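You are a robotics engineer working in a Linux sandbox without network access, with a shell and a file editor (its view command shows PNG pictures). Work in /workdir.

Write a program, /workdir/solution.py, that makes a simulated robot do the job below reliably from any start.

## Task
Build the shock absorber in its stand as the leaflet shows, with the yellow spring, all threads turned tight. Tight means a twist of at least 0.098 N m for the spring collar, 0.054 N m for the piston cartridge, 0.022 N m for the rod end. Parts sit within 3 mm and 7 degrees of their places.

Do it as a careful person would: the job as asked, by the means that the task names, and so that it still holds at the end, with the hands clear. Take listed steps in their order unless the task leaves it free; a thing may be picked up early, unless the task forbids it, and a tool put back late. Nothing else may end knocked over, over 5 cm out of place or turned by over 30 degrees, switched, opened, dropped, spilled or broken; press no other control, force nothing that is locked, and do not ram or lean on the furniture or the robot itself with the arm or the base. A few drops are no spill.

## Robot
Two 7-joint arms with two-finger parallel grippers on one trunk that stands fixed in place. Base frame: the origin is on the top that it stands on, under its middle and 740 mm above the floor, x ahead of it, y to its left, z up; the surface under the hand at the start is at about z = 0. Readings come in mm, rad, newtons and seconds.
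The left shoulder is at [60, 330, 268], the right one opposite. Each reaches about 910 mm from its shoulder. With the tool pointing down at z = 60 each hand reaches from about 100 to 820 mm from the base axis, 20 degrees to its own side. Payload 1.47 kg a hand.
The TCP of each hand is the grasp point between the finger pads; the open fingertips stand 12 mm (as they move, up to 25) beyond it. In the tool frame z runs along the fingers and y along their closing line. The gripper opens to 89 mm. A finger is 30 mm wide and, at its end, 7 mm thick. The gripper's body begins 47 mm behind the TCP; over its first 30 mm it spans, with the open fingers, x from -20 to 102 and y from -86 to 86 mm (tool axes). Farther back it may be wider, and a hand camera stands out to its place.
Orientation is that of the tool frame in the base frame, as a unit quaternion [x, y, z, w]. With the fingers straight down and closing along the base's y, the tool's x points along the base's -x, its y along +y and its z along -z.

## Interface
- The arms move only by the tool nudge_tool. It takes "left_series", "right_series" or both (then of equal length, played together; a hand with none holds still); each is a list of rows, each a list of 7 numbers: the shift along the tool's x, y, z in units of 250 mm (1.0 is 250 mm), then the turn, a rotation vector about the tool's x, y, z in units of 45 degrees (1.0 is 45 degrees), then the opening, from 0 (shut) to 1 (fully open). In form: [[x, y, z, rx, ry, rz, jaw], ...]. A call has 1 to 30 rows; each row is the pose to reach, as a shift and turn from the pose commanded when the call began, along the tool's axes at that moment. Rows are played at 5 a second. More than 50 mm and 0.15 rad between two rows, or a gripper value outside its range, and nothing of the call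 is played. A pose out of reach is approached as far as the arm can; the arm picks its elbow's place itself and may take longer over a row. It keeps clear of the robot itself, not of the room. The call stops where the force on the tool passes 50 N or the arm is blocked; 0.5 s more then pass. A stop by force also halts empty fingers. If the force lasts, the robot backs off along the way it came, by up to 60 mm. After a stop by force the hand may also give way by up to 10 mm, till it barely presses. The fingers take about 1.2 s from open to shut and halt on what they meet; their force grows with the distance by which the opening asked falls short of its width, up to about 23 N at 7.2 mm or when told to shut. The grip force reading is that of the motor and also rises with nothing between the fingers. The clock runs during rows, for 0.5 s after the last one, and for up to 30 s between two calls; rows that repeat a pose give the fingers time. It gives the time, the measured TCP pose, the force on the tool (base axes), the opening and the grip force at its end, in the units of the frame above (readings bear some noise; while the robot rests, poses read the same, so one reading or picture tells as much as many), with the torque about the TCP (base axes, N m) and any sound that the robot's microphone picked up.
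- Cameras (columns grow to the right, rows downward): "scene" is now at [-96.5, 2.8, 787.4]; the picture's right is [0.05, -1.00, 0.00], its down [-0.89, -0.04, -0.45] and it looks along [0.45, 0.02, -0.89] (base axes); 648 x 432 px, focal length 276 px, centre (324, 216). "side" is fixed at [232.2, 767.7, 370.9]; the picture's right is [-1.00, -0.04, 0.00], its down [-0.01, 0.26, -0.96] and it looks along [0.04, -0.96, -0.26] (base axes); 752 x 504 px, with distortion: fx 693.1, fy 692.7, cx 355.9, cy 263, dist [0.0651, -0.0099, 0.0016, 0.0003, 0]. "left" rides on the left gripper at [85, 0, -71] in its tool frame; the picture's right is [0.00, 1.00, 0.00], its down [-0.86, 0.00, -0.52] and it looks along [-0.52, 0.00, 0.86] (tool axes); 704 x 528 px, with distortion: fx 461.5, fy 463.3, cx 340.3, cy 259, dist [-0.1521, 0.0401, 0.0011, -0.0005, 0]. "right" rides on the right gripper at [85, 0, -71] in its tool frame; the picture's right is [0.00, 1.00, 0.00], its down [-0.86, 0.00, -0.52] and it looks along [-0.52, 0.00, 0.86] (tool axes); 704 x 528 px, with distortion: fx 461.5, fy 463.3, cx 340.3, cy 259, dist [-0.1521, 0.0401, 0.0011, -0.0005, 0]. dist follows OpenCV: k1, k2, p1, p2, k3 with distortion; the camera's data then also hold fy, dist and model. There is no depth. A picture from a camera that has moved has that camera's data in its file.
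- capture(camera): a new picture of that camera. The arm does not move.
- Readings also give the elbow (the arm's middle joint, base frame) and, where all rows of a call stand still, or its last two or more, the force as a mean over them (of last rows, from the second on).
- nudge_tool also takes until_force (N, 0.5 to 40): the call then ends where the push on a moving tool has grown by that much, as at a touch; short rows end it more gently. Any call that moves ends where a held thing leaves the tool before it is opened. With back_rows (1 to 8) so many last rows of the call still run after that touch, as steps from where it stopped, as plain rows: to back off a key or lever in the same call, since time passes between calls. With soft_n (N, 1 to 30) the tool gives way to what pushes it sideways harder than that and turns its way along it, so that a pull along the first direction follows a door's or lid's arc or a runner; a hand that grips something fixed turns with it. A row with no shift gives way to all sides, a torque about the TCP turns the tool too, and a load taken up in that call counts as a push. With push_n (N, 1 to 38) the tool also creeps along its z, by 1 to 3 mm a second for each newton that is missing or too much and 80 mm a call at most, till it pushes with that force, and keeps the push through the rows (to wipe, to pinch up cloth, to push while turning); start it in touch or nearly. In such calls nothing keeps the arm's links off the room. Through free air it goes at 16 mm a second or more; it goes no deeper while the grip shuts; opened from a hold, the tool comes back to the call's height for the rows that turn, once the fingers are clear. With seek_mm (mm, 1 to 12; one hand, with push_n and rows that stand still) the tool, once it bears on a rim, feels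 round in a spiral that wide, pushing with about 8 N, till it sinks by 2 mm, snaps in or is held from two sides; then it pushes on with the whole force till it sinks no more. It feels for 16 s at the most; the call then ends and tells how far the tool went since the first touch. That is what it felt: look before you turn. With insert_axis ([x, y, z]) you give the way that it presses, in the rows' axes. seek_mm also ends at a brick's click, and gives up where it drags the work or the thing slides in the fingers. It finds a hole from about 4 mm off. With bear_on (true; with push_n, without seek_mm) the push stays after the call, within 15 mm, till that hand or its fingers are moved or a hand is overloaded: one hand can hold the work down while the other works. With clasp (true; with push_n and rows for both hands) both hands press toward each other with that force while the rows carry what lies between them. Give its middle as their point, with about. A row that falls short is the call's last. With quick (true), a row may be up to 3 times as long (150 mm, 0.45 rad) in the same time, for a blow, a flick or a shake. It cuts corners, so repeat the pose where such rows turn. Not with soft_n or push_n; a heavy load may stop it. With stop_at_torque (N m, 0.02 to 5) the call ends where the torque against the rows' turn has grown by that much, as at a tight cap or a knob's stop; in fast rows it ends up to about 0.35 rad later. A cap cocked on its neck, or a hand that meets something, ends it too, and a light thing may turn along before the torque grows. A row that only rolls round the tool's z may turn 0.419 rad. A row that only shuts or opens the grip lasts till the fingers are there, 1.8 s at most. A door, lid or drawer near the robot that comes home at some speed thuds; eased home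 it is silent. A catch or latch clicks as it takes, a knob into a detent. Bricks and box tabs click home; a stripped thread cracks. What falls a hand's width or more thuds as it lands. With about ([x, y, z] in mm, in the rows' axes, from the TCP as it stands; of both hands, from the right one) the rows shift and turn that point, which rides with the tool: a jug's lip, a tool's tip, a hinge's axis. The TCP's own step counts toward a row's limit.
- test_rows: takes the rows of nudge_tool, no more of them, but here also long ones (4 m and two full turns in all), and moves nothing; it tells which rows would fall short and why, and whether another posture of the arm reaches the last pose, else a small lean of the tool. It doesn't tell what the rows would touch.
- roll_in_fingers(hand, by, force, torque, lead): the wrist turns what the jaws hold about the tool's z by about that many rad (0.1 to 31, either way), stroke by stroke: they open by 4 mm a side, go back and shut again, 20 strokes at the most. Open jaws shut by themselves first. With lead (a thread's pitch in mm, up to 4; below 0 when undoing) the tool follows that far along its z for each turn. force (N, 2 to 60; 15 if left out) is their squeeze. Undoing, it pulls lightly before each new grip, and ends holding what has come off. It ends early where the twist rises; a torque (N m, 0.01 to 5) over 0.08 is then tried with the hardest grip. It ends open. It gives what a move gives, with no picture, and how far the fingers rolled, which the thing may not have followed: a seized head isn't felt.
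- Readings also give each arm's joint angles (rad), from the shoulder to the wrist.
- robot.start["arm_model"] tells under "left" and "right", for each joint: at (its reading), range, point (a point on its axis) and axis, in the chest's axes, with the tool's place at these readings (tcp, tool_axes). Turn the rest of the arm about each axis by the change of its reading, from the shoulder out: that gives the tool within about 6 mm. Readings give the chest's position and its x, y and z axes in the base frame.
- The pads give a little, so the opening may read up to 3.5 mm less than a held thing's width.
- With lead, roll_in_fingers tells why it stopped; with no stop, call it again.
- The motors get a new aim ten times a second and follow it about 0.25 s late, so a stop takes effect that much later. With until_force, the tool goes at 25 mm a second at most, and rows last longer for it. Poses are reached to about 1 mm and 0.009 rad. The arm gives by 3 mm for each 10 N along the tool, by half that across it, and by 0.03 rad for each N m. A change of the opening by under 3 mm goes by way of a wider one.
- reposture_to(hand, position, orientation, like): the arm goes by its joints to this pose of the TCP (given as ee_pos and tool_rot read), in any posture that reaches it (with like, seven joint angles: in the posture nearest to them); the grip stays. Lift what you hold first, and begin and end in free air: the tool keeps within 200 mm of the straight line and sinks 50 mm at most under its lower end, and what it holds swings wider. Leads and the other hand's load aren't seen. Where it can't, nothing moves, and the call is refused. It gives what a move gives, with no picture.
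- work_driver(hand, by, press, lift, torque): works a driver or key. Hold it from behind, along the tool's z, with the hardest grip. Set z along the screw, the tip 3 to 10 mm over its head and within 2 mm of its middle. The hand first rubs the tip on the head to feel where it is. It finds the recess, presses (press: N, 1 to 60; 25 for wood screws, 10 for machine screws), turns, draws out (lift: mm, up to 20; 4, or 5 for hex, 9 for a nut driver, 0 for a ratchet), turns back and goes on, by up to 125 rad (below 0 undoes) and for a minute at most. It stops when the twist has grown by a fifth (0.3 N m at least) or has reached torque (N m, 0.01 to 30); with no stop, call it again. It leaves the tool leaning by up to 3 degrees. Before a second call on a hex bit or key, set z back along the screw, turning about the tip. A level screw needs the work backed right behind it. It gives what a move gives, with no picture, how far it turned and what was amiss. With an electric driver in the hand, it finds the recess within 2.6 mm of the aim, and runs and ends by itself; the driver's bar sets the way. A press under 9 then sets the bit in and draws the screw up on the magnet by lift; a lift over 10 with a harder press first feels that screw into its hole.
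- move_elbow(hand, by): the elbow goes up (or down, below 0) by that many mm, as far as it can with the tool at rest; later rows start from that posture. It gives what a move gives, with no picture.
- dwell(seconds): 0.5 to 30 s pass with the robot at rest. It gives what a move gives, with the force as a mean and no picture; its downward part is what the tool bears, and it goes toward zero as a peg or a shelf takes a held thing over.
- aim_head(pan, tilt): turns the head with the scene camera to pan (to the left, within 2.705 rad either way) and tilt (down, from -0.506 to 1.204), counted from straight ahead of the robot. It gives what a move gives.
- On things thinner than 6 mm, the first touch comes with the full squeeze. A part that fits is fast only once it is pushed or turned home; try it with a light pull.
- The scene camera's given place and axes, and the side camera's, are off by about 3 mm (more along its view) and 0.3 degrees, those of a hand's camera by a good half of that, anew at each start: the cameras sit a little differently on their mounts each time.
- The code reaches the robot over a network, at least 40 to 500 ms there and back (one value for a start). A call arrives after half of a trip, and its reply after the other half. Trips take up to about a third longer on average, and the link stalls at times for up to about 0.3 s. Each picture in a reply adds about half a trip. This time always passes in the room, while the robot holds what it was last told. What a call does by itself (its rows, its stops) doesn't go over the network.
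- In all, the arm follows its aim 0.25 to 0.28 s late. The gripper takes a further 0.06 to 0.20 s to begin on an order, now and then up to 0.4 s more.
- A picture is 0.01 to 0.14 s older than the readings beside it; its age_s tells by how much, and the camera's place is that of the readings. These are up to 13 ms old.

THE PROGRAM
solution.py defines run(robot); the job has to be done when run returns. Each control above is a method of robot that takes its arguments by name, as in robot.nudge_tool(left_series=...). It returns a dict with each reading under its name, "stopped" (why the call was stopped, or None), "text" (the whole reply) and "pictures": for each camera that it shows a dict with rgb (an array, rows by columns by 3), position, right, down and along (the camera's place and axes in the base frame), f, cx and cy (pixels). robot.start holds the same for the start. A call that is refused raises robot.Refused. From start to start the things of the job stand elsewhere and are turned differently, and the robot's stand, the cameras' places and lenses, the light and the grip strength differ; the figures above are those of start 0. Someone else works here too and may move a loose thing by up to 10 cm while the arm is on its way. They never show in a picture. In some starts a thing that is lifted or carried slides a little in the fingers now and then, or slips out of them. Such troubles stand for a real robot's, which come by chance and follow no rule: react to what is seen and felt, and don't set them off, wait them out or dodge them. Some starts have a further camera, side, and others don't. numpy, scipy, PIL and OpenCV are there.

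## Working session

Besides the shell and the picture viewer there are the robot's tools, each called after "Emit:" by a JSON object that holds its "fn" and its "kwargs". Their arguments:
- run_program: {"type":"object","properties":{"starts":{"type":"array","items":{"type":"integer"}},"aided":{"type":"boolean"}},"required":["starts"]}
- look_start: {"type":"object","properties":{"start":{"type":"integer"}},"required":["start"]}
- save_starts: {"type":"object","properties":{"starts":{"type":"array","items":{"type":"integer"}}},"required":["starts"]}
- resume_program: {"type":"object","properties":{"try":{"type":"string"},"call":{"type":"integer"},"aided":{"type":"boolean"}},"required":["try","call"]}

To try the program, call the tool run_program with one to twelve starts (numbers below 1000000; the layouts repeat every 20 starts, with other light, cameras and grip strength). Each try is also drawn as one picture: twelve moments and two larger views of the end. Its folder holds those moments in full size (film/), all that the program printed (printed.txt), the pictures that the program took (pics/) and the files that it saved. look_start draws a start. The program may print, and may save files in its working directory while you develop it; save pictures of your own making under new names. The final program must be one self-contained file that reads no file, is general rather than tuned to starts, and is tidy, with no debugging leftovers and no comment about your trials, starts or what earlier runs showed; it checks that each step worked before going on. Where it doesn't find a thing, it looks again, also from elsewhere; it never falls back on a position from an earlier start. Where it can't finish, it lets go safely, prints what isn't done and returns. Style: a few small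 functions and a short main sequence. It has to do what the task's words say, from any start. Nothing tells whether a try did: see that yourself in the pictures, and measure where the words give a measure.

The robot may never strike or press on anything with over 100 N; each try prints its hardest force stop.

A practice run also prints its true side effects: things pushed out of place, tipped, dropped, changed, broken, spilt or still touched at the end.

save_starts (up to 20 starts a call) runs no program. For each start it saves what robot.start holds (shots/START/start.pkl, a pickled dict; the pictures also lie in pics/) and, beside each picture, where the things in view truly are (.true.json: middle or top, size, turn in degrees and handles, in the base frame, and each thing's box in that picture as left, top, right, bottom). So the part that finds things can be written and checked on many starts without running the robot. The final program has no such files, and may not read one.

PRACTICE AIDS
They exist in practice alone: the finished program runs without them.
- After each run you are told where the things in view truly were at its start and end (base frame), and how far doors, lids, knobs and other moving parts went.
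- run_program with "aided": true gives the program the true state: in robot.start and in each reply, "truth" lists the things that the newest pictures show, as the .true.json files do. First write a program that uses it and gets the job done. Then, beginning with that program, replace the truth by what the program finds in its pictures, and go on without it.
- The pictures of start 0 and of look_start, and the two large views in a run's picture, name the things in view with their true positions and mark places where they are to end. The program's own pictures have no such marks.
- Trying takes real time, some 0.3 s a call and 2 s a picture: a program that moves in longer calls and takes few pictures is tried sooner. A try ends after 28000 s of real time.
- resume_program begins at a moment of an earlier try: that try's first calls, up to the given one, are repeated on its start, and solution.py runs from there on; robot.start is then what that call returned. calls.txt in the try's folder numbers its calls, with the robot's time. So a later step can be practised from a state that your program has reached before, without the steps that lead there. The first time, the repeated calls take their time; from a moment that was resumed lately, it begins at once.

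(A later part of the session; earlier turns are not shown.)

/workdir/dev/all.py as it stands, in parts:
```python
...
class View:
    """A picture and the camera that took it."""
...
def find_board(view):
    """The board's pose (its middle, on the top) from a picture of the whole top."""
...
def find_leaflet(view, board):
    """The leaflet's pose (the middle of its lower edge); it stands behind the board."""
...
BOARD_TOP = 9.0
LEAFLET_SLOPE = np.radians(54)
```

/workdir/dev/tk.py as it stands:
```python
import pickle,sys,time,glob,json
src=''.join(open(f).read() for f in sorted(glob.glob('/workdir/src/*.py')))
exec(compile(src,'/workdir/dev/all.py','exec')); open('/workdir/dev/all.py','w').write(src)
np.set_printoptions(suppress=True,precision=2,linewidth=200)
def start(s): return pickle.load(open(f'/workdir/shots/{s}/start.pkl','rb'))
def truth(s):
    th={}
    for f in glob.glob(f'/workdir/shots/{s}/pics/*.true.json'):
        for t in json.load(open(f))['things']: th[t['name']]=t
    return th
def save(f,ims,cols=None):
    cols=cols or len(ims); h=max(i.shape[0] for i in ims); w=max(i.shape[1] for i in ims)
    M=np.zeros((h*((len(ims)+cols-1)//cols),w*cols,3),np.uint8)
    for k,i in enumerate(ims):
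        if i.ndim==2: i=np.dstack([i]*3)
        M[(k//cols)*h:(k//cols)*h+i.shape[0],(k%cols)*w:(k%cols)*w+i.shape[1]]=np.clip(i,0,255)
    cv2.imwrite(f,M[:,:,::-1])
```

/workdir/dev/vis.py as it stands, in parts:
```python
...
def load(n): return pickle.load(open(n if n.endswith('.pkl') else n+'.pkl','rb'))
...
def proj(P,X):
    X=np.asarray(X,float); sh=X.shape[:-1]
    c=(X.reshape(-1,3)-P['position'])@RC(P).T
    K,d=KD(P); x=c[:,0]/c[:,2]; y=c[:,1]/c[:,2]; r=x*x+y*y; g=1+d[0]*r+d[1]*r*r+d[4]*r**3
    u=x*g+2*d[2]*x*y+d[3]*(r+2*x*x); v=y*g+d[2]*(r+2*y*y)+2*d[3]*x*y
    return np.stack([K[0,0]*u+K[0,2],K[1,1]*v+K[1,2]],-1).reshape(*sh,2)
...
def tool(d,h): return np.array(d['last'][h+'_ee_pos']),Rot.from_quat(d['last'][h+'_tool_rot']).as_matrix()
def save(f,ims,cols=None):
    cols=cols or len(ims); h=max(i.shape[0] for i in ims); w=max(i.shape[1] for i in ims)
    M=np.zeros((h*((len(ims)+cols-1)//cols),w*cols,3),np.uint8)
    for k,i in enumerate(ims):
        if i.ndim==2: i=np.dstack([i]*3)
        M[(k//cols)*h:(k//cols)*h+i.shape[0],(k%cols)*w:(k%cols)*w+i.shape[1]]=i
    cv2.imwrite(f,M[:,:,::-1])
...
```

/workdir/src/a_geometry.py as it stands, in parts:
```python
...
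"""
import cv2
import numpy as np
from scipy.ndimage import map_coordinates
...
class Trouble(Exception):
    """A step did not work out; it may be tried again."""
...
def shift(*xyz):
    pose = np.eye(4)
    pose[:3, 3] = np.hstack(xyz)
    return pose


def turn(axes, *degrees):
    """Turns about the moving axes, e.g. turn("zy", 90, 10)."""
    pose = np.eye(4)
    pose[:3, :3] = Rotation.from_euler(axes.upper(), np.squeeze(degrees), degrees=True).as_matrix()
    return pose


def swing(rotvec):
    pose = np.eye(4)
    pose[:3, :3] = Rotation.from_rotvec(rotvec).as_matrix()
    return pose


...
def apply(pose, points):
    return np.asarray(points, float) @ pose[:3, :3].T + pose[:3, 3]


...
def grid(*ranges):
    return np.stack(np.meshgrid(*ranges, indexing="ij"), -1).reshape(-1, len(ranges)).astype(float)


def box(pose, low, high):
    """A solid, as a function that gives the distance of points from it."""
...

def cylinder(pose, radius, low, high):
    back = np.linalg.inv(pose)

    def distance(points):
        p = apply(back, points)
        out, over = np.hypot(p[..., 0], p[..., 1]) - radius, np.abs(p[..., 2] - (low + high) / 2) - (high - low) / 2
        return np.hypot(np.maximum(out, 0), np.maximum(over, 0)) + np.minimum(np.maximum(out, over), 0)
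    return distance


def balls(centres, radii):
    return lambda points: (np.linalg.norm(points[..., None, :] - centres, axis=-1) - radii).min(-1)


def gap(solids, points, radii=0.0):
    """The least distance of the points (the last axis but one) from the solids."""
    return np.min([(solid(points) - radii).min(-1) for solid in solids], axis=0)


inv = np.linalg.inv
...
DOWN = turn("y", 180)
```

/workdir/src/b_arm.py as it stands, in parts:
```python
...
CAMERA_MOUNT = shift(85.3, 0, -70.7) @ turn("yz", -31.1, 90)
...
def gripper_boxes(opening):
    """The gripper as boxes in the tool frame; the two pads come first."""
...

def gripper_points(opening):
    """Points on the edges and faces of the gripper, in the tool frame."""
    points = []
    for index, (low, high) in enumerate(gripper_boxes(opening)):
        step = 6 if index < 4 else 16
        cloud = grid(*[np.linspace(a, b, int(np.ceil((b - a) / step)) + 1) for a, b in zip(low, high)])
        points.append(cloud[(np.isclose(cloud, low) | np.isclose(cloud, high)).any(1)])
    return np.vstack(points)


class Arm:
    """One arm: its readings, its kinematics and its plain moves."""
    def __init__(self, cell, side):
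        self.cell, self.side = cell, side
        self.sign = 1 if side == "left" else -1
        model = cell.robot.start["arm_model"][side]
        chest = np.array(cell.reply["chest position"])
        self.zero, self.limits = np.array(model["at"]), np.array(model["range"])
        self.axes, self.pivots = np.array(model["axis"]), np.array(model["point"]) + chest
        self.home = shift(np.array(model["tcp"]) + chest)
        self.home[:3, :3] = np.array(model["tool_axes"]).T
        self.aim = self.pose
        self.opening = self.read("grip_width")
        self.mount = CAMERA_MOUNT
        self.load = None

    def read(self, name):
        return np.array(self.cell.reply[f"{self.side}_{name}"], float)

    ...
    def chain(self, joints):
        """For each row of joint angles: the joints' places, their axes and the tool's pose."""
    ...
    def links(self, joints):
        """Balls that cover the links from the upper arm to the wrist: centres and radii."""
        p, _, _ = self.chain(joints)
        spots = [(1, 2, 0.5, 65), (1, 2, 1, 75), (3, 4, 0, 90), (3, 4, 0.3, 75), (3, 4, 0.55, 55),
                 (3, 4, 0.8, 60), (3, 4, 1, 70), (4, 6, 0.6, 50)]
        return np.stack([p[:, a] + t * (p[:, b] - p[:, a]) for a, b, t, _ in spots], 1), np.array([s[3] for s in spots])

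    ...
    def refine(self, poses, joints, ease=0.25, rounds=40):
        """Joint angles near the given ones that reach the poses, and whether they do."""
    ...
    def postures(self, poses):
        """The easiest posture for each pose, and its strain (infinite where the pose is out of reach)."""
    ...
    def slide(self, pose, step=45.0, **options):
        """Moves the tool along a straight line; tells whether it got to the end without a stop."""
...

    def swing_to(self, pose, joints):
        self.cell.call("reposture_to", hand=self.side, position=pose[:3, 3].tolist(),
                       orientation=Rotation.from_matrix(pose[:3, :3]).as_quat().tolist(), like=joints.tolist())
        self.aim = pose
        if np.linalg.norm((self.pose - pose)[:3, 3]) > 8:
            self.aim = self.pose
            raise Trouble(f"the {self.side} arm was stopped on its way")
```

View /workdir/dev/m.png

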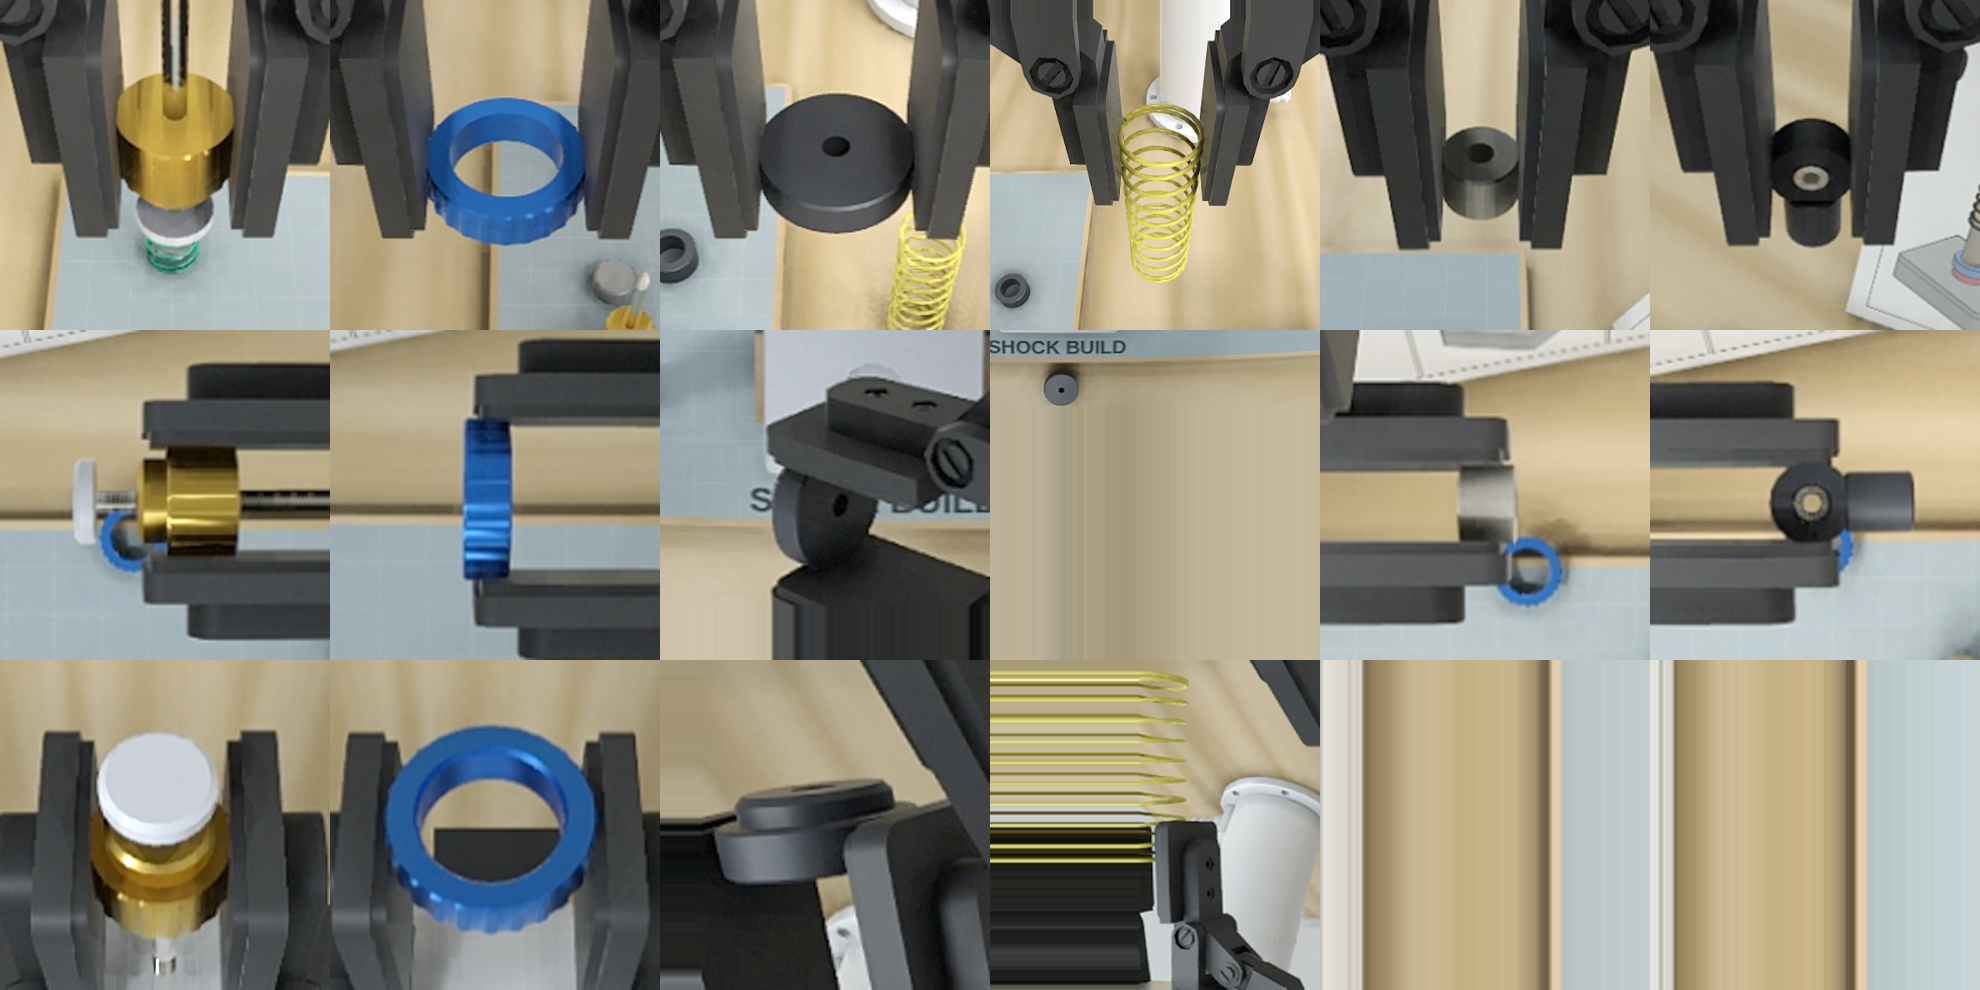

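```bash
cd /workdir && ls runs/005* runs/006* runs/007* | grep -E "pkl|:" | tr '\n' ' '; cat runs/005*/solution.py | sed -n '/^def run/,$p'; cat runs/005*/calls.txt | cut -c1-150 | tail -20
```

```text
runs/005_start7: body_end.pkl body_over.pkl body_over_own.pkl body_own.pkl body_own2.pkl body_own3.pkl body_side.pkl sc.pkl runs/006_start7: body_in.pkl collar_on.pkl collar_over.pkl collar_own.pkl in.pkl sc.pkl runs/007_start7: back-7.pkl back7.pkl backy-8.pkl backy8.pkl body_in.pkl collar_down.pkl collar_on.pkl collar_own.pkl in.pkl in2.pkl sc.pkl side-7.pkl side7.pkl sidey-8.pkl sidey8.pkl def run(robot):
    b=Bot(robot); L,Rr='left','right'
    b.snap('scene','sc')
    c=b.tr('shock body'); S=b.tr('shock stand')
    b.move(Rr,[380,-250,280],rz(-90)@DOWN,jaw=.45)
    b.move(L,[c[0],c[1],200],rz(90)@DOWN,jaw=.45)
    b.move(L,[c[0],c[1],85]); b.fine(L,[c[0],c[1],85])
    b.grip(L,0); b.st(L,'grip')
    b.move(L,[c[0],c[1],120],step=10); b.st(L,'lift')
    b.move(L,[c[0],c[1],220]); b.snap(L,'body_own')
    RL=rx(-90)@rz(90)@DOWN; RR=rx(90)@rz(-90)@DOWN
    H=np.array([400,0,260.])
    print(RL[:,2],RR[:,2])
    b.move(L,H+[0,35,0],RL); b.st(L,'present')
    # observe from the side with right hand (tool down)
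    Ro=rz(0)@ry(31)@DOWN
    b.look(Rr,H+[0,-10,0],190,Ro,'body_side'); b.st(Rr,'obs')
    b.move(Rr,H+[0,-200,60],rz(-90)@DOWN)
    b.move(Rr,H+[0,-100,0],RR,jaw=.45); b.st(Rr,'recv'); b.snap(Rr,'body_end'); b.snap(L,'body_own2')
    pl,Rl=b.pose(L)
    tgt=pl+Rl@[0,0,72]
    b.move(Rr,tgt,step=15); b.fine(Rr,tgt)
    b.grip(Rr,0); b.st(Rr,'take'); b.st(L,'give')
    b.grip(L,.5); b.st(Rr,'after')
    b.move(L,H+[0,120,0]); b.snap(Rr,'body_own3')
    b.move(L,[350,300,280],rz(90)@DOWN,jaw=1); b.st(L,'away')
    b.move(Rr,[S[0],S[1],200],rz(-90)@DOWN); b.st(Rr,'over')
    b.move(Rr,[S[0],S[1],115]); b.fine(Rr,[S[0],S[1],115])
    b.look(L,[S[0],S[1],70],230,rz(-90)@ry(-40)@DOWN,'body_over'); b.st(L,'obs')
    b.snap(Rr,'body_over_own'); b.tr('shock body')
13 24.9 s nudge_tool
14 28.2 s nudge_tool
15 28.4 s capture
16 28.7 s capture
17 30.7 s nudge_tool
18 31.6 s nudge_tool
19 32.5 s nudge_tool
20 33.4 s nudge_tool
21 34.3 s nudge_tool
22 36.0 s nudge_tool
23 37.5 s nudge_tool
24 39.0 s nudge_tool
25 39.2 s capture
26 42.6 s nudge_tool
27 45.9 s nudge_tool
28 47.2 s nudge_tool
29 48.1 s nudge_tool
30 52.8 s nudge_tool
31 53.0 s capture
32 53.3 s capture
```

```bash
cd /workdir/dev && cat > t3.py <<'E'
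from vis import *
ims=[]
for f,h,z,s in (('005_start7/body_own','left',30,130),('005_start7/body_side','left',40,130),('005_start7/body_end','left',40,150),('005_start7/body_own3','right',40,130),('005_start7/body_over_own','right',50,130),('007_start7/in2',None,0,110),('007_start7/side7',None,0,110),('007_start7/collar_on',None,0,110)):
    d=load('../runs/'+f); P=d['pic']
    if h: p,R=tool(d,h); c=proj(P,p+R@[0,0,z])
    else: c=proj(P,np.array([239,16,55.]))
    im=cv2.getRectSubPix(P['rgb'],(2*s,2*s),tuple(c.astype(float)))
    im=cv2.resize(im,(480,480),interpolation=cv2.INTER_CUBIC)
    ims.append((np.clip(im/255.*1.3,0,1)**.7*255).astype(np.uint8)[::-1,::-1])
save('m.png',ims,4)
E
python t3.py
```

```text
(no output)
```

View /workdir/dev/m.png

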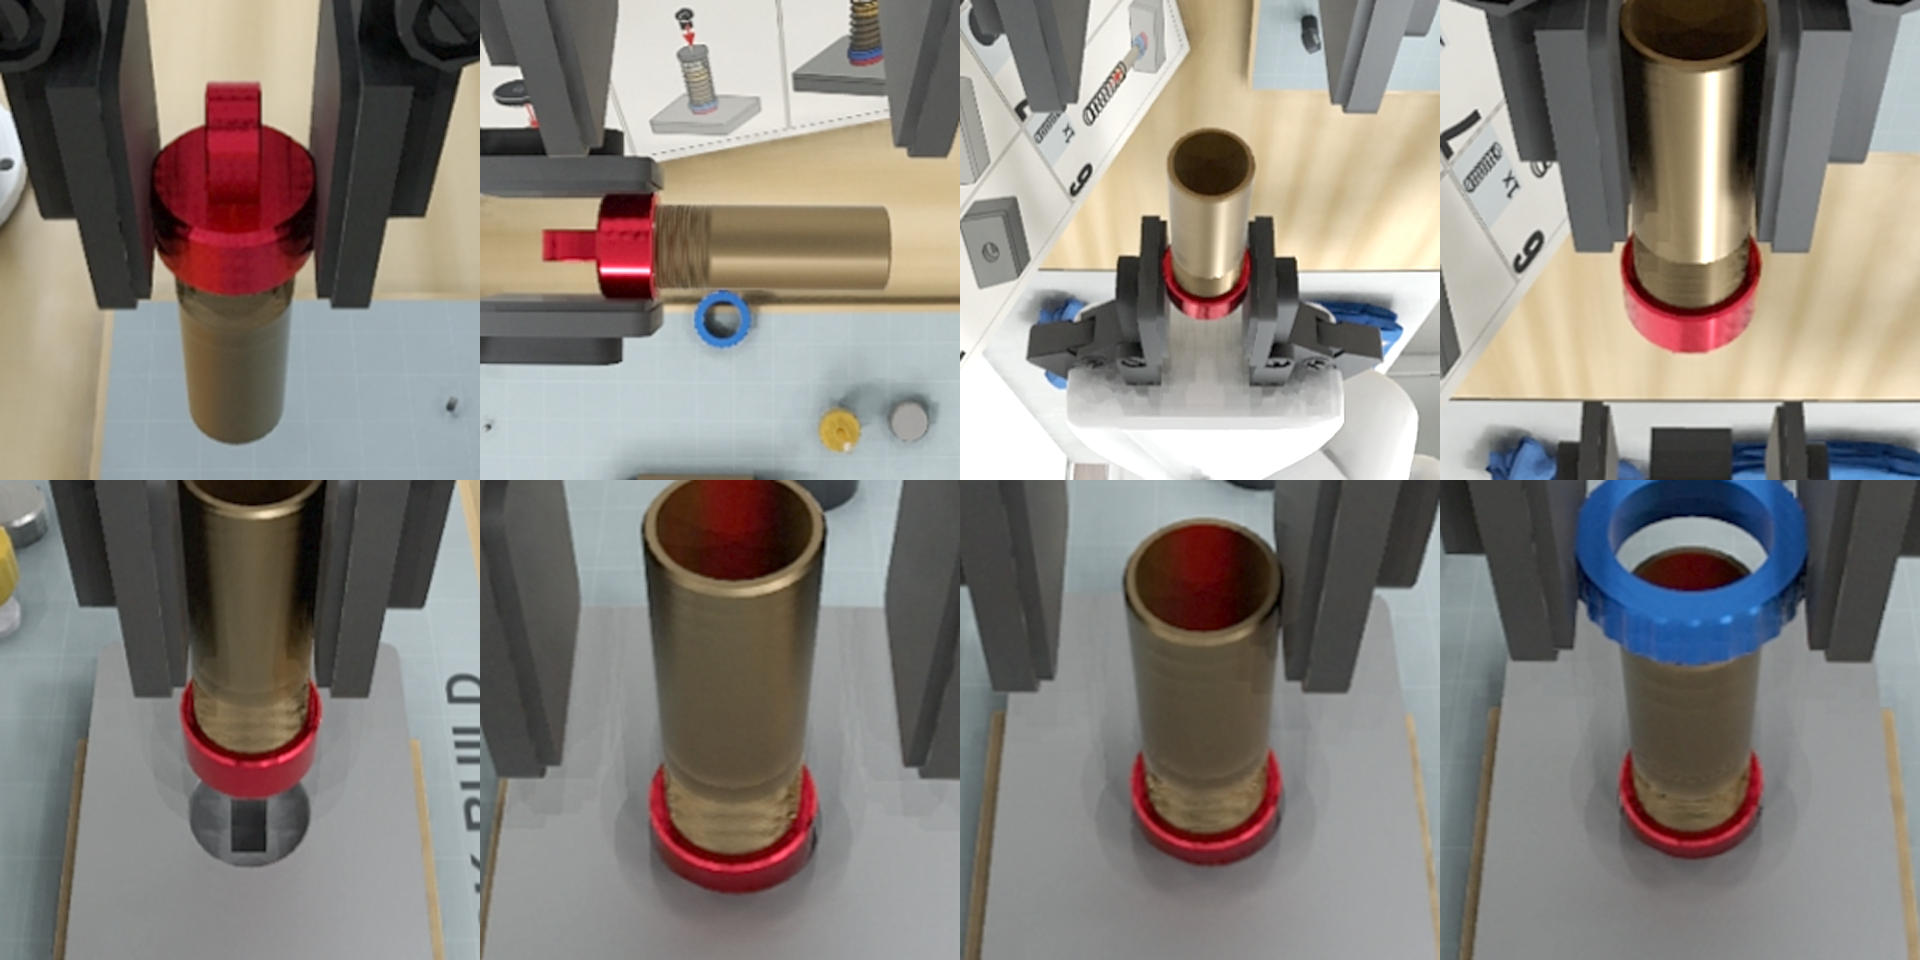

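```bash
cd /workdir && ls runs/008*/pics | head -8; cat runs/008*/pics/$(ls runs/008*/pics | grep json | sed -n 2p) | head -c 900; df -h . | tail -1; du -sh runs; python - <<'E'
import pickle
d=pickle.load(open('/workdir/runs/008_start7/cup_own.pkl','rb')); print(d['pic'].keys()); print(d['last'].keys()); print(d['truth'][:2])
E
```

```text
000_left.json
000_left.png
000_right.json
000_right.png
000_scene.json
000_scene.png
000_side.json
000_side.png
{"position": [372.2, -64.1, 323.5], "right": [-0.0007, 1.0, -0.0009], "down": [0.8564, 0.001, 0.5164], "along": [0.5164, -0.0004, -0.8564], "f": 461.5, "cx": 340.3, "cy": 259.0, "fy": 463.3, "dist": [-0.1521, 0.0401, 0.0011, -0.0005, 0], "model": "radial", "age_s": 0.016}/dev/vda        252G  1.8G   80G   3% /
255M	runs
dict_keys(['position', 'right', 'down', 'along', 'f', 'cx', 'cy', 'fy', 'dist', 'model', 'age_s', 'rgb'])
dict_keys(['stopped', 'text', 'clock', 'left_ee_pos', 'left_tool_rot', 'left_ft_force', 'left_torque', 'left_grip_width', 'left_finger_force', 'left_joint angles', 'left_elbow', 'right_ee_pos', 'right_tool_rot', 'right_ft_force', 'right_torque', 'right_grip_width', 'right_finger_force', 'right_joint angles', 'right_elbow', "right joints allow a turn about the tool's z of", 'chest position', 'chest axes', 'head pan, tilt', 'truth'])
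[{'name': 'shock body', 'centre': [224.0, 126.0, 47.0], 'size': [24.0, 24.0, 76.0], 'yaw': -90.0, 'tilt': 180, 'foot_top_z': [9.0, 85.0]}, {'name': 'bump stop', 'centre': [346.0, 129.0, 14.0], 'size': [14.0, 14.0, 10.0], 'yaw': 30.0, 'tilt': 0, 'foot_top_z': [9.0, 19.0]}]
```

```bash
cd /workdir && python - <<'E'
import re
s=open('src/a_geometry.py').read()
s=s.replace('''def cylinder(pose, radius, low, high):
    back = np.linalg.inv(pose)

    def distance(points):
        p = apply(back, points)
        out, over = np.hypot(p[..., 0], p[..., 1]) - radius, np.abs(p[..., 2] - (low + high) / 2) - (high - low) / 2
''','''def cylinder(pose, radius, low, high, bore=0.0):
    back = np.linalg.inv(pose)

    def distance(points):
        p = apply(back, points)
        reach = np.hypot(p[..., 0], p[..., 1])
        out = np.maximum(reach - radius, bore - reach) if bore else reach - radius
        over = np.abs(p[..., 2] - (low + high) / 2) - (high - low) / 2
''')
s=s.replace('import cv2\n','from collections import namedtuple\nfrom functools import lru_cache\n\nimport cv2\n')
open('src/a_geometry.py','w').write(s)

s=open('src/b_arm.py').read()
s=s.replace('def gripper_points(opening):','@lru_cache(None)\ndef gripper_points(opening):')
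s=s.replace('''        self.load = None
''','''        self.load = self.hold = None
        self.rest = shift(340, self.sign * 380, 400) @ turn("z", self.sign * 90) @ DOWN
''')
s=s[:s.index('    def swing_to')]+'''    def solids(self):
        """The room that the arm and its hand take up."""
        centres, radii = self.links(self.joints[None])
        return [balls(centres[0], radii)] + [box(self.pose, *corners) for corners in gripper_boxes(self.opening)]

    def room(self, joints, solids):
        """How far the arm, the hand and its load stay from the solids in these postures."""
        points = gripper_points(round(self.opening))[::2]
        if self.load:
            points = np.vstack([points, apply(self.hold, self.load.cloud)])
        tools = self.chain(joints)[2]
        points = points @ tools[:, :3, :3].transpose(0, 2, 1) + tools[:, None, :3, 3]
        return np.minimum(gap(solids + self.cell.shoulders, points), gap(solids, *self.links(joints)) - 10)

    def route(self, pose):
        """Stations (pose, posture) on a way to the pose that keeps clear of everything, or None."""
        def raised(low):
            return shift(0, 0, max(30, 260 - low[2, 3])) @ low

        solids = self.cell.solids(self)
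        poses = [self.pose, raised(self.pose), self.rest, raised(pose), pose]
        joints, strain = self.postures(poses)
        joints[0], strain[0] = self.joints, 0
        joints[[1, 3]], reached = self.refine(np.array(poses)[[1, 3]], joints[[0, 4]])
        strain[[1, 3]] = np.where(reached, 0, np.inf)
        room = np.minimum(self.room(joints, solids) - 2, 22)

        @lru_cache(None)
        def clear(a, b):
            count = int(np.abs(joints[b] - joints[a])[:6].max() / 0.04 + abs(joints[b, 6] - joints[a, 6]) / 0.2) + 4
            needed = min(room[a] if a == 0 else 22, room[b] if b == 4 else 22)
            return np.isfinite(strain[b]) and self.room(np.linspace(joints[a], joints[b], count), solids).min() > needed

        for way in ([0, 4], [0, 1, 4], [0, 3, 4], [0, 1, 3, 4], [0, 2, 4], [0, 1, 2, 4], [0, 2, 3, 4], [0, 1, 2, 3, 4]):
            if room[4] > 0 and all(clear(a, b) for a, b in zip(way, way[1:])):
                return [(poses[k], joints[k]) for k in way[1:]]
        return None

    def go(self, pose):
        """Takes the tool to the pose through free air."""
        route = self.route(pose)
        if route is None:
            raise Trouble(f"there is no free way for the {self.side} arm")
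        for station, joints in route:
            try:
                self.cell.call("reposture_to", hand=self.side, position=station[:3, 3].tolist(), like=joints.tolist(),
                               orientation=Rotation.from_matrix(station[:3, :3]).as_quat().tolist())
            finally:
                arrived = np.linalg.norm((self.pose - station)[:3, 3]) < 8
                self.aim = station if arrived else self.pose
            if not arrived:
                raise Trouble(f"the {self.side} arm was stopped on its way")

    def park(self):
        if np.abs(self.aim - self.rest).max() > 0.1:
            self.go(self.rest)
'''
open('src/b_arm.py','w').write(s)
E
cat > src/e_cell.py <<'E'


# ---------------------------------------------------------------- the work place

HALF_WIDTH = 570.0
STAND_TOP = 32.0
STAND_PLACE = shift(-30, 0, 0)
LABEL = grid([-86], np.linspace(-42, 42, 7), [BOARD_TOP])
PEGS = [(-45, 110, 8, 40), (-45, -110, 13, 22), (40, -115, 11, 22), (40, -185, 14, 88), (40, 110, 2, 22), (40, 175, 2, 22)]


def viewpoint(target, distance, bearing, slope):
    """The tool pose from which the hand's camera looks at the target, that many degrees downward."""
    tool = turn("zy", bearing, slope - 59) @ DOWN
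    camera = tool @ CAMERA_MOUNT
    return shift(target - distance * camera[:3, 2] - camera[:3, 3]) @ tool


def upright(x, y, radius, height):
    return cylinder(shift(x, y, 0), radius, 0, height)


class Cell:
    """The robot, and what it knows of the things around it."""

    def __init__(self, robot):
        self.robot, self.reply = robot, robot.start
        self.arms = []
        self.arms += [Arm(self, "left"), Arm(self, "right")]
        self.parts = []
        self.board = self.stand = self.leaflet = None
        self.shoulders = [solid for arm in self.arms for solid in
                          (upright(*arm.pivots[0, :2], 58, 330), upright(*arm.pivots[0, :2], 66, 25))]

    def call(self, name, **arguments):
        try:
            self.reply = {**self.reply, **getattr(self.robot, name)(**arguments)}
        except self.robot.Refused as refusal:
            raise Trouble(f"{name} was refused: {refusal}")
        for arm in self.arms:
            if arm.load:
                arm.load.pose = arm.pose @ arm.hold
        return self.reply

    def other(self, arm):
        return self.arms[arm is self.arms[0]]

    def fixtures(self):
        """The solids that stay where they are; until they have been seen, all the room just above the top."""
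        solids = [lambda points: np.minimum(points[..., 2] - (0 if self.leaflet is not None else 200),
                                            HALF_WIDTH - np.abs(points[..., 1])),
                  upright(5, 0, 52, 40), box(np.eye(4), (-30, -28, 0), (35, 28, 112)), box(np.eye(4), (0, -28, 78), (78, 28, 112)),
                  cylinder(shift(-5, 0, 110) @ turn("y", -14), 20, 0, 700)]
        if self.leaflet is not None:
            solids += [box(self.board, (-100, -240, 0), (100, 240, BOARD_TOP)),
                       box(self.stand, (-35, -45, 0), (35, 45, STAND_TOP)), box(self.stand, (-41, -51, 0), (41, 51, 16)),
                       box(self.leaflet @ turn("y", -np.degrees(LEAFLET_SLOPE)), (0, -212, -150), (330, 212, 0))]
            solids += [upright(*apply(self.board, (x, y, 0))[:2], radius, height) for x, y, radius, height in PEGS]
        return solids

    def solids(self, arm, but=None):
        """All that the arm has to keep clear of."""
        parts = [part for part in self.parts if part.pose is not None and part is not arm.load and part is not but]
        return self.fixtures() + [solid for part in parts for solid in part.solids()] + self.other(arm).solids()

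    def capture(self, arm):
        return View(self.call("capture", camera=arm.side)["pictures"][arm.side], arm)

    def look(self, arm, poses):
        """A view from the first of the poses that the arm can get to, or None."""
        joints, strain = arm.postures(poses)
        free = np.isfinite(strain) & (arm.room(joints, self.solids(arm)) > 25)
        for pose in np.array(poses)[free]:
            if arm.route(pose):
                arm.go(pose)
                arm.slide(pose)
                return self.capture(arm)
        return None


def find_fixtures(cell):
    """Finds the board and the leaflet with the head's camera."""
    for arm in cell.arms:
        arm.park()
    for pan, tilt in [(0, 1.1), (0.3, 1.0), (-0.3, 1.0), (0, 0.8)]:
        cell.call("aim_head", pan=pan, tilt=tilt)
        view = View(cell.call("capture", camera="scene")["pictures"]["scene"])
        board = find_board(view)
        leaflet = None if board is None else find_leaflet(view, board)
        if leaflet is not None:
            cell.board, cell.stand, cell.leaflet = board, board @ STAND_PLACE, leaflet
            return
    raise Trouble("the board and the leaflet are not to be seen")


def sweep(cell, arm, distance=350):
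    """Views of all that lies on the arm's side of the top, and of the middle."""
    x, y = cell.board[:2, 3]
    spots = [(x + 60, 0, 0, 65), (x + 60, 190, 10, 70), (x - 40, 190, 90, 65), (x - 130, 170, 40, 85), (x - 130, 20, 90, 80)]
    views = [cell.look(arm, [viewpoint((max(ahead, 130), y + arm.sign * aside, 0), distance, arm.sign * -(bearing + extra), slope)
                             for extra in (0, -30, 30, -60, 60)]) for ahead, aside, bearing, slope in spots]
    return [view for view in views if view]


def circle_label(cell, arm):
    """Views of the board's label from all round."""
    label = apply(cell.board, LABEL.mean(0))
    views = [cell.look(arm, [viewpoint(label, distance, arm.sign * (bearing + extra), slope) for extra in (0, 20, -20) for distance in (240, 290)])
             for bearing, slope in [(200, 70), (130, 55), (60, 70), (-10, 59)]]
    return [view for view in views if view]
E
cat > dev/harness.py <<'E'


# ======== dev harness
import pickle as _pickle, time as _time, traceback as _tb
np.set_printoptions(suppress=True, precision=2, linewidth=200)
class Recorder:
    def __init__(s, robot):
        s.robot, s.start, s.Refused = robot, robot.start, robot.Refused
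        s.f = open('log.pkl', 'wb'); s.n = 0; s.truth = {}; s.save('start', {}, robot.start)
    def save(s, name, k, r):
        if isinstance(r, dict):
            for t in r.get('truth') or []: s.truth[t['name']] = t
            r = dict(r)
            r['pictures'] = {c: {**p, 'rgb': cv2.imencode('.png', p['rgb'], [16, 1])[1]} for c, p in (r.get('pictures') or {}).items()}
        _pickle.dump((name, k, r), s.f); s.f.flush(); s.n += 1
    def __getattr__(s, name):
        def call(**k):
            try: r = getattr(s.robot, name)(**k)
            except s.Refused as e:
                s.save(name, k, str(e)); print('REFUSED', name, e); raise
            s.save(name, k, r); return r
        return call
def true_pose(robot, name):
    t = robot.truth[name]; return np.array(t['centre'], float), t
def state(arm, tag=''):
    r = arm.cell.reply; h = arm.side
    print(f"[{arm.cell.robot.n-1}]", tag, h, 't', r['clock'], r[h+'_ee_pos'], 'F', r[h+'_ft_force'], 'T', r[h+'_torque'], 'w', r[h+'_grip_width'], r[h+'_finger_force'], (r['stopped'] or '')[:90])
E
cat > build.sh <<'E'
#!/bin/bash
# build.sh [experiment.py]: without argument the final program
cd /workdir
if [ -z "$1" ]; then cat src/*.py > solution.py; else cat src/*.py dev/harness.py "$1" > solution.py; fi
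python -m py_compile solution.py && wc -l solution.py
E
chmod +x build.sh
cat > dev/x_gather.py <<'E'
def run(robot):
    robot = Recorder(robot); cell = Cell(robot)
    find_fixtures(cell); print(cell.board[:3,3], cell.leaflet[:3,3], cell.reply['clock'])
    for arm in cell.arms:
        v = circle_label(cell, arm); print(arm.side, 'label', len(v), robot.n, cell.reply['clock'])
        v = sweep(cell, arm); print(arm.side, 'sweep', len(v), robot.n, cell.reply['clock'])
        arm.park()
E
./build.sh dev/x_gather.py
cat > dev/fake.py <<'E'
# kinematic stand-in robot for planner checks
from tk import *
class Fake:
    class Refused(Exception): pass
    def __init__(s,n):
        s.start=start(n); s.r=dict(s.start); s.t=0; s.verbose=True
    def setpose(s,h,P):
        s.r[h+'_ee_pos']=P[:3,3].tolist(); s.r[h+'_tool_rot']=Rotation.from_matrix(P[:3,:3]).as_quat().tolist()
    def reposture_to(s,hand,position,orientation,like):
        d=np.abs(np.array(like)-s.r[hand+'_joint angles']).max(); s.t+=d/.5+.7
        if s.verbose: print('   go',hand,np.round(position),np.round(like,1),round(d,1))
        s.r[hand+'_ee_pos']=position; s.r[hand+'_tool_rot']=orientation; s.r[hand+'_joint angles']=like; s.r['clock']=s.t; return dict(s.r)
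    def nudge_tool(s,left_series=None,right_series=None,**k):
        h='left' if left_series else 'right'; row=np.array((left_series or right_series)[-1])
        P=shift(s.r[h+'_ee_pos'])@swing(Rotation.from_quat(s.r[h+'_tool_rot']).as_rotvec())@shift(row[:3]*250)@swing(row[3:6]*np.pi/4)
        s.setpose(h,P); s.r[h+'_grip_width']=row[6]*89; s.t+=1
        arm=[a for a in s.cell.arms if a.side==h][0]; s.r[h+'_joint angles']=arm.refine(P[None],np.array([s.r[h+'_joint angles']]),0,12)[0][0].tolist()
        return dict(s.r)
    def aim_head(s,**k): return dict(s.r)
    def capture(s,camera): return dict(s.r)
E
cat > dev/t4.py <<'E'
from fake import *
for n in (3,1):
    f=Fake(n); cell=Cell(f); f.cell=cell; t=time.time()
    find_fixtures(cell); print(cell.board[:3,3],time.time()-t)
    for arm in cell.arms:
        print(len(circle_label(cell,arm)),f.t); print(len(sweep(cell,arm)),f.t,time.time()-t); arm.park()
E
cd dev && python t4.py
```

```text
557 solution.pyTraceback (most recent call last):
  File "/workdir/dev/t4.py", line 4, in <module>
    find_fixtures(cell); print(cell.board[:3,3],time.time()-t)
    ~~~~~~~~~~~~~^^^^^^
  File "/workdir/dev/all.py", line 497, in find_fixtures
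    arm.park()
    ~~~~~~~~^^
  File "/workdir/dev/all.py", line 293, in park
    self.go(self.rest)
    ~~~~~~~^^^^^^^^^^^
  File "/workdir/dev/all.py", line 278, in go
    route = self.route(pose)
  File "/workdir/dev/all.py", line 263, in route
    room = np.minimum(self.room(joints, solids) - 2, 22)
                      ~~~~~~~~~^^^^^^^^^^^^^^^^
  File "/workdir/dev/all.py", line 245, in room
    points = gripper_points(round(self.opening))[::2]
                            ~~~~~^^^^^^^^^^^^^^
TypeError: type numpy.ndarray doesn't define __round__ method
```

```bash
cd /workdir && sed -i 's/        return np.array(self.cell.reply\[f"{self.side}_{name}"\], float)/        return np.array(self.cell.reply[f"{self.side}_{name}"], float)[()]/' src/b_arm.py && cd dev && python t4.py
```

```text
   go left [340. 380. 400.] [-0.1 -0.6 -0.   2.1 -0.   1.7 -1.7] 4.4
   go right [ 340. -380.  400.] [-0.1 -0.6 -0.   2.1 -0.   1.7 -1.7] 0.9
[221.7  16.4   0. ] 1.2341086864471436
   go left [147.  20. 149.] [ 1.4 -0.4  0.   2.7 -0.2  0.9  1.9] 3.6
   go left [167. -21. 141.] [ 1.3 -0.2  0.   2.5  0.   0.9  0.4] 1.5
   go left [130.   5. 149.] [ 1.3 -0.5 -0.   2.8  0.2  0.7 -0.9] 1.3
3 29.975961776471326
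   go left [211.  16. 238.] [ 1.1 -0.4 -0.   2.4  0.1  1.2 -2.1] 1.2
   go left [232. 215. 243.] [ 0.6 -0.8 -0.1  2.6  0.   1.5 -2.8] 0.6
   go left [243. 242. 238.] [ 0.5 -1.1  0.   2.8 -0.1  1.4  1.1] 3.8
   go left [340. 380. 400.] [-0.1 -0.6 -0.   2.1 -0.   1.7 -1.7] 2.8
   go left [130.  43. 248.] [ 1.3 -0.3  0.1  2.3 -0.   1.5  2.9] 4.7
4 63.60441291639995 3.4613659381866455
   go left [340. 380. 400.] [-0.1 -0.6 -0.   2.1 -0.   1.7 -1.7] 4.7
   go right [147.  11. 149.] [ 1.4 -0.3  0.   2.5 -0.2  0.9  1.9] 3.6
   go right [167.  52. 141.] [ 1.3 -0.1  0.   2.4  0.   0.9  0.4] 1.5
   go right [130.  26. 149.] [ 1.3 -0.3 -0.   2.7  0.2  0.7 -0.9] 1.3
   go right [ 340. -380.  400.] [-0.1 -0.6 -0.   2.1 -0.   1.7 -1.7] 1.5
   go right [102.  -4. 144.] [ 1.5 -0.4 -0.   2.7 -0.   0.8 -2.2] 1.6
4 100.19906889720582
   go right [211.  16. 238.] [ 1.1 -0.3 -0.   2.3  0.1  1.2 -2.1] 0.4
   go right [ 232. -182.  243.] [ 0.7 -0.7 -0.1  2.6  0.1  1.5 -2.7] 0.6
   go right [130. -11. 248.] [ 1.3 -0.2  0.   2.2 -0.1  1.5  3. ] 5.6
3 118.52776436401317 5.527971267700195
   go right [ 340. -380.  400.] [-0.1 -0.6 -0.   2.1 -0.   1.7 -1.7] 4.7
   go left [340. 380. 400.] [-0.1 -0.6 -0.   2.1 -0.   1.7 -1.7] 1.0
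   go right [ 340. -380.  400.] [-0.1 -0.6 -0.   2.1 -0.   1.7 -1.7] 4.5
[ 327.  -136.9    0. ] 1.158843994140625
   go left [ 252. -133.  149.] [ 1.3  0.2 -0.   2.  -0.2  0.9  1.7] 3.5
   go left [ 272. -174.  141.] [ 1.2  0.4 -0.   1.8  0.   1.   0.3] 1.5
   go left [ 235. -148.  149.] [ 1.2  0.2  0.   2.1  0.2  0.8 -1.1] 1.4
   go left [ 203. -131.  144.] [ 1.3  0.1  0.   2.1 -0.   0.9 -2. ] 1.0
4 33.68227112080239
   go left [ 316. -137.  238.] [ 1.   0.2  0.   1.7  0.1  1.3 -2.1] 0.4
   go left [338.  62. 243.] [ 0.7 -0.2 -0.   2.1  0.1  1.3 -2.6] 0.5
   go left [287. 124. 238.] [ 0.7 -0.5  0.   2.5 -0.1  1.2  2.4] 5.0
   go left [208.  24. 248.] [ 1.  -0.1 -0.   2.1  0.1  1.6 -2.8] 5.2
   go left [ 197. -110.  248.] [ 1.4  0.3 -0.1  1.6 -0.1  1.6  2.9] 5.7
5 75.95667119599513 3.001556634902954
   go left [340. 380. 400.] [-0.1 -0.6 -0.   2.1 -0.   1.7 -1.7] 4.6
   go right [ 272. -101.  141.] [ 0.8 -0.4 -0.   2.7 -0.   0.9 -0. ] 1.7
   go right [ 235. -127.  149.] [ 0.8 -0.7 -0.   2.9  0.2  0.9 -1.5] 1.4
2 95.5385249805442
   go right [ 316. -137.  238.] [ 0.6 -0.4 -0.   2.4  0.   1.2 -2.5] 1.1
   go right [ 338. -336.  243.] [-0.2 -0.5  0.1  2.4  0.   1.4  2.9] 5.5
   go right [ 287. -398.  238.] [-0.2 -0.9  0.   2.7 -0.1  1.3  1.4] 1.5
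   go right [ 208. -298.  248.] [ 0.2 -0.8  0.1  2.6 -0.1  1.7  2.8] 1.4
   go right [ 193. -163.  248.] [ 0.7 -0.6  0.2  2.5  0.   1.6  2.9] 0.5
5 123.90460803539835 4.612159013748169
   go right [ 340. -380.  400.] [-0.1 -0.6 -0.   2.1 -0.   1.7 -1.7] 4.7
```

```bash
cd /workdir && python - <<'E'
s=open('src/e_cell.py').read()
a=s.index('    def look(self'); b=s.index('def find_fixtures')
s=s[:a]+'''    def look(self, arm, target, distance, bearing, slope):
        """A view of the target from as near to the wished viewpoint as the arm can get, or None."""
        changes = grid([0, 50], [0, 20, -20, 40, -40], [0, -15, 15], [0, 0.2])
        changes = changes[np.argsort(np.abs(changes) @ [1 / 50, 1 / 25, 1 / 14, 6])]
        poses = [viewpoint(target + aside * distance * np.array([0.7, -0.7 * arm.sign, 0]), distance + farther,
                           bearing + swung, slope + steeper) for farther, swung, steeper, aside in changes]
        for chunk in np.array_split(np.array(poses), [1, 12]):
            joints, strain = arm.postures(chunk)
            for pose in chunk[(strain < 2) & (arm.room(joints, self.solids(arm)) > 25)]:
                if arm.route(pose):
                    arm.go(pose)
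                    arm.slide(pose)
                    return self.capture(arm)
        return None


'''+s[b:s.index('def sweep')]+'''def circle_label(cell, arm):
    """Views of the board's label from all round."""
    label = apply(cell.board, LABEL.mean(0))
    views = [cell.look(arm, label, 240, arm.sign * bearing, slope) for bearing, slope in [(-10, 59), (65, 70), (140, 55), (215, 70)]]
    return [view for view in views if view]


def sweep(cell, arm):
    """Views of all that lies on the arm's side of the top, and in its middle."""
    x, y = cell.board[:2, 3]
    spots = [(0, 180, 260, 65), (-130, 20, 180, 78), (-130, 180, 110, 75), (70, 190, 30, 72), (70, 20, 5, 65)]
    views = [cell.look(arm, np.array([max(x + ahead, 130), y + arm.sign * aside, 0]), 350, arm.sign * bearing, slope)
             for ahead, aside, bearing, slope in spots]
    return [view for view in views if view]
'''
open('src/e_cell.py','w').write(s)
E
cd dev && python t4.py
```

```text
   go left [340. 380. 400.] [-0.1 -0.6 -0.   2.1 -0.   1.7 -1.7] 4.4
   go right [ 340. -380.  400.] [-0.1 -0.6 -0.   2.1 -0.   1.7 -1.7] 0.9
[221.7  16.4   0. ] 1.2397942543029785
   go left [133.  16. 149.] [ 1.2 -0.3 -0.   2.6  0.3  1.  -2.3] 1.3
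   go left [131.   5. 149.] [ 1.3 -0.5 -0.   2.8  0.2  0.7 -0.8] 1.4
   go left [172. -15. 141.] [ 1.2 -0.2  0.   2.5  0.   0.9  0.5] 1.3
   go left [146.  23. 149.] [ 1.4 -0.3  0.   2.6 -0.2  1.   2.1] 1.6
4 30.247855707821895
   go left [340. 380. 400.] [-0.1 -0.6 -0.   2.1 -0.   1.7 -1.7] 3.9
   go left [234. 266. 238.] [ 0.4 -1.1  0.1  2.8 -0.   1.5  1.8] 3.5
   go left [340. 380. 400.] [-0.1 -0.6 -0.   2.1 -0.   1.7 -1.7] 3.5
   go left [209.  36. 235.] [ 1.1 -0.5  0.   2.5 -0.1  1.1  1.2] 2.9
   go left [340. 380. 400.] [-0.1 -0.6 -0.   2.1 -0.   1.7 -1.7] 2.9
   go left [179. 183. 245.] [ 0.2 -1.5 -0.   3.   0.5  1.5 -1.3] 0.9
   go left [256. 186. 245.] [ 0.5 -0.7 -0.   2.6  0.2  1.4 -2.2] 0.8
   go left [221.  30. 238.] [ 1.  -0.4 -0.   2.4  0.1  1.2 -2.1] 0.5
5 78.7997171768211 4.955310344696045
   go left [340. 380. 400.] [-0.1 -0.6 -0.   2.1 -0.   1.7 -1.7] 1.2
   go right [102.  -4. 144.] [ 1.5 -0.4 -0.   2.7 -0.   0.8 -2.2] 1.6
   go right [ 340. -380.  400.] [-0.1 -0.6 -0.   2.1 -0.   1.7 -1.7] 1.6
   go right [131.  27. 149.] [ 1.3 -0.3 -0.   2.7  0.2  0.7 -0.8] 1.5
   go right [172.  46. 141.] [ 1.3 -0.1  0.   2.4  0.   0.9  0.5] 1.4
   go right [146.   9. 149.] [ 1.4 -0.2  0.   2.5 -0.2  0.9  2.2] 1.6
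4 104.54672586857775
   go right [ 340. -380.  400.] [-0.1 -0.6 -0.   2.1 -0.   1.7 -1.7] 3.9
   go right [ 234. -234.  238.] [ 0.5 -1.   0.1  2.7 -0.   1.4  2. ] 3.7
   go right [ 340. -380.  400.] [-0.1 -0.6 -0.   2.1 -0.   1.7 -1.7] 3.7
   go right [145.  -9. 248.] [ 1.5 -0.4  0.   2.4 -0.3  1.3  2. ] 3.7
   go right [210. -29. 231.] [ 1.1 -0.5 -0.   2.5  0.   1.1 -0.1] 2.1
   go right [ 256. -153.  245.] [ 0.6 -0.7 -0.   2.6  0.2  1.3 -2.1] 2.0
   go right [221.   3. 238.] [ 1.1 -0.3 -0.   2.3  0.1  1.2 -2. ] 0.5
5 153.43991226458124 8.577694416046143
   go right [ 340. -380.  400.] [-0.1 -0.6 -0.   2.1 -0.   1.7 -1.7] 1.2
   go left [340. 380. 400.] [-0.1 -0.6 -0.   2.1 -0.   1.7 -1.7] 1.0
   go right [ 340. -380.  400.] [-0.1 -0.6 -0.   2.1 -0.   1.7 -1.7] 4.5
[ 327.  -136.9    0. ] 1.3644227981567383
   go left [ 203. -131.  144.] [ 1.3  0.1  0.   2.1 -0.   0.9 -2. ] 1.4
   go left [ 236. -148.  149.] [ 1.2  0.1  0.   2.1  0.2  0.7 -1. ] 1.1
   go left [ 278. -168.  141.] [ 1.2  0.4 -0.   1.8  0.   1.   0.4] 1.4
   go left [ 251. -130.  149.] [ 1.3  0.2 -0.   2.  -0.2  1.   2. ] 1.6
4 29.996828099419705
   go left [339. 113. 238.] [ 0.7 -0.4  0.   2.4 -0.1  1.2  2.1] 0.6
   go left [ 213. -117.  248.] [ 1.4 -0.1  0.   2.1 -0.4  1.1  1.6] 0.7
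   go left [228. -43. 231.] [ 1.1 -0.2 -0.   2.3  0.   1.1 -0.1] 1.6
   go left [361.  32. 245.] [ 0.7 -0.1 -0.   2.1  0.2  1.2 -2. ] 2.0
   go left [ 326. -123.  238.] [ 1.   0.2  0.   1.7  0.1  1.2 -2.1] 0.4
5 48.933642844619406 3.2973053455352783
   go left [340. 380. 400.] [-0.1 -0.6 -0.   2.1 -0.   1.7 -1.7] 1.1
   go right [ 239. -138.  149.] [ 0.7 -0.4 -0.   2.7  0.1  1.1 -2.7] 0.9
   go right [ 236. -126.  149.] [ 0.8 -0.7 -0.   2.9  0.2  0.9 -1.4] 1.3
   go right [ 278. -107.  141.] [ 0.8 -0.4  0.   2.7  0.   0.9  0.1] 1.5
   go right [ 248. -147.  149.] [ 0.9 -0.6  0.   2.8 -0.2  1.   2. ] 1.9
4 69.8198963734497
   go right [ 339. -387.  238.] [-0.2 -0.7  0.   2.6 -0.1  1.2  1.3] 1.0
   go right [ 276. -157.  235.] [ 0.7 -0.7  0.   2.7 -0.   1.2  0.7] 0.8
   go right [ 211. -278.  295.] [ 0.1 -1.3 -0.1  2.7  0.2  1.6 -1.1] 1.8
   go right [ 361. -306.  245.] [ 0.  -0.4 -0.   2.4  0.1  1.4 -2.6] 1.5
   go right [ 326. -151.  238.] [ 0.6 -0.4 -0.   2.4  0.1  1.2 -2.5] 0.6
5 89.91331050442156 5.709306478500366
   go right [ 340. -380.  400.] [-0.1 -0.6 -0.   2.1 -0.   1.7 -1.7] 0.8
```

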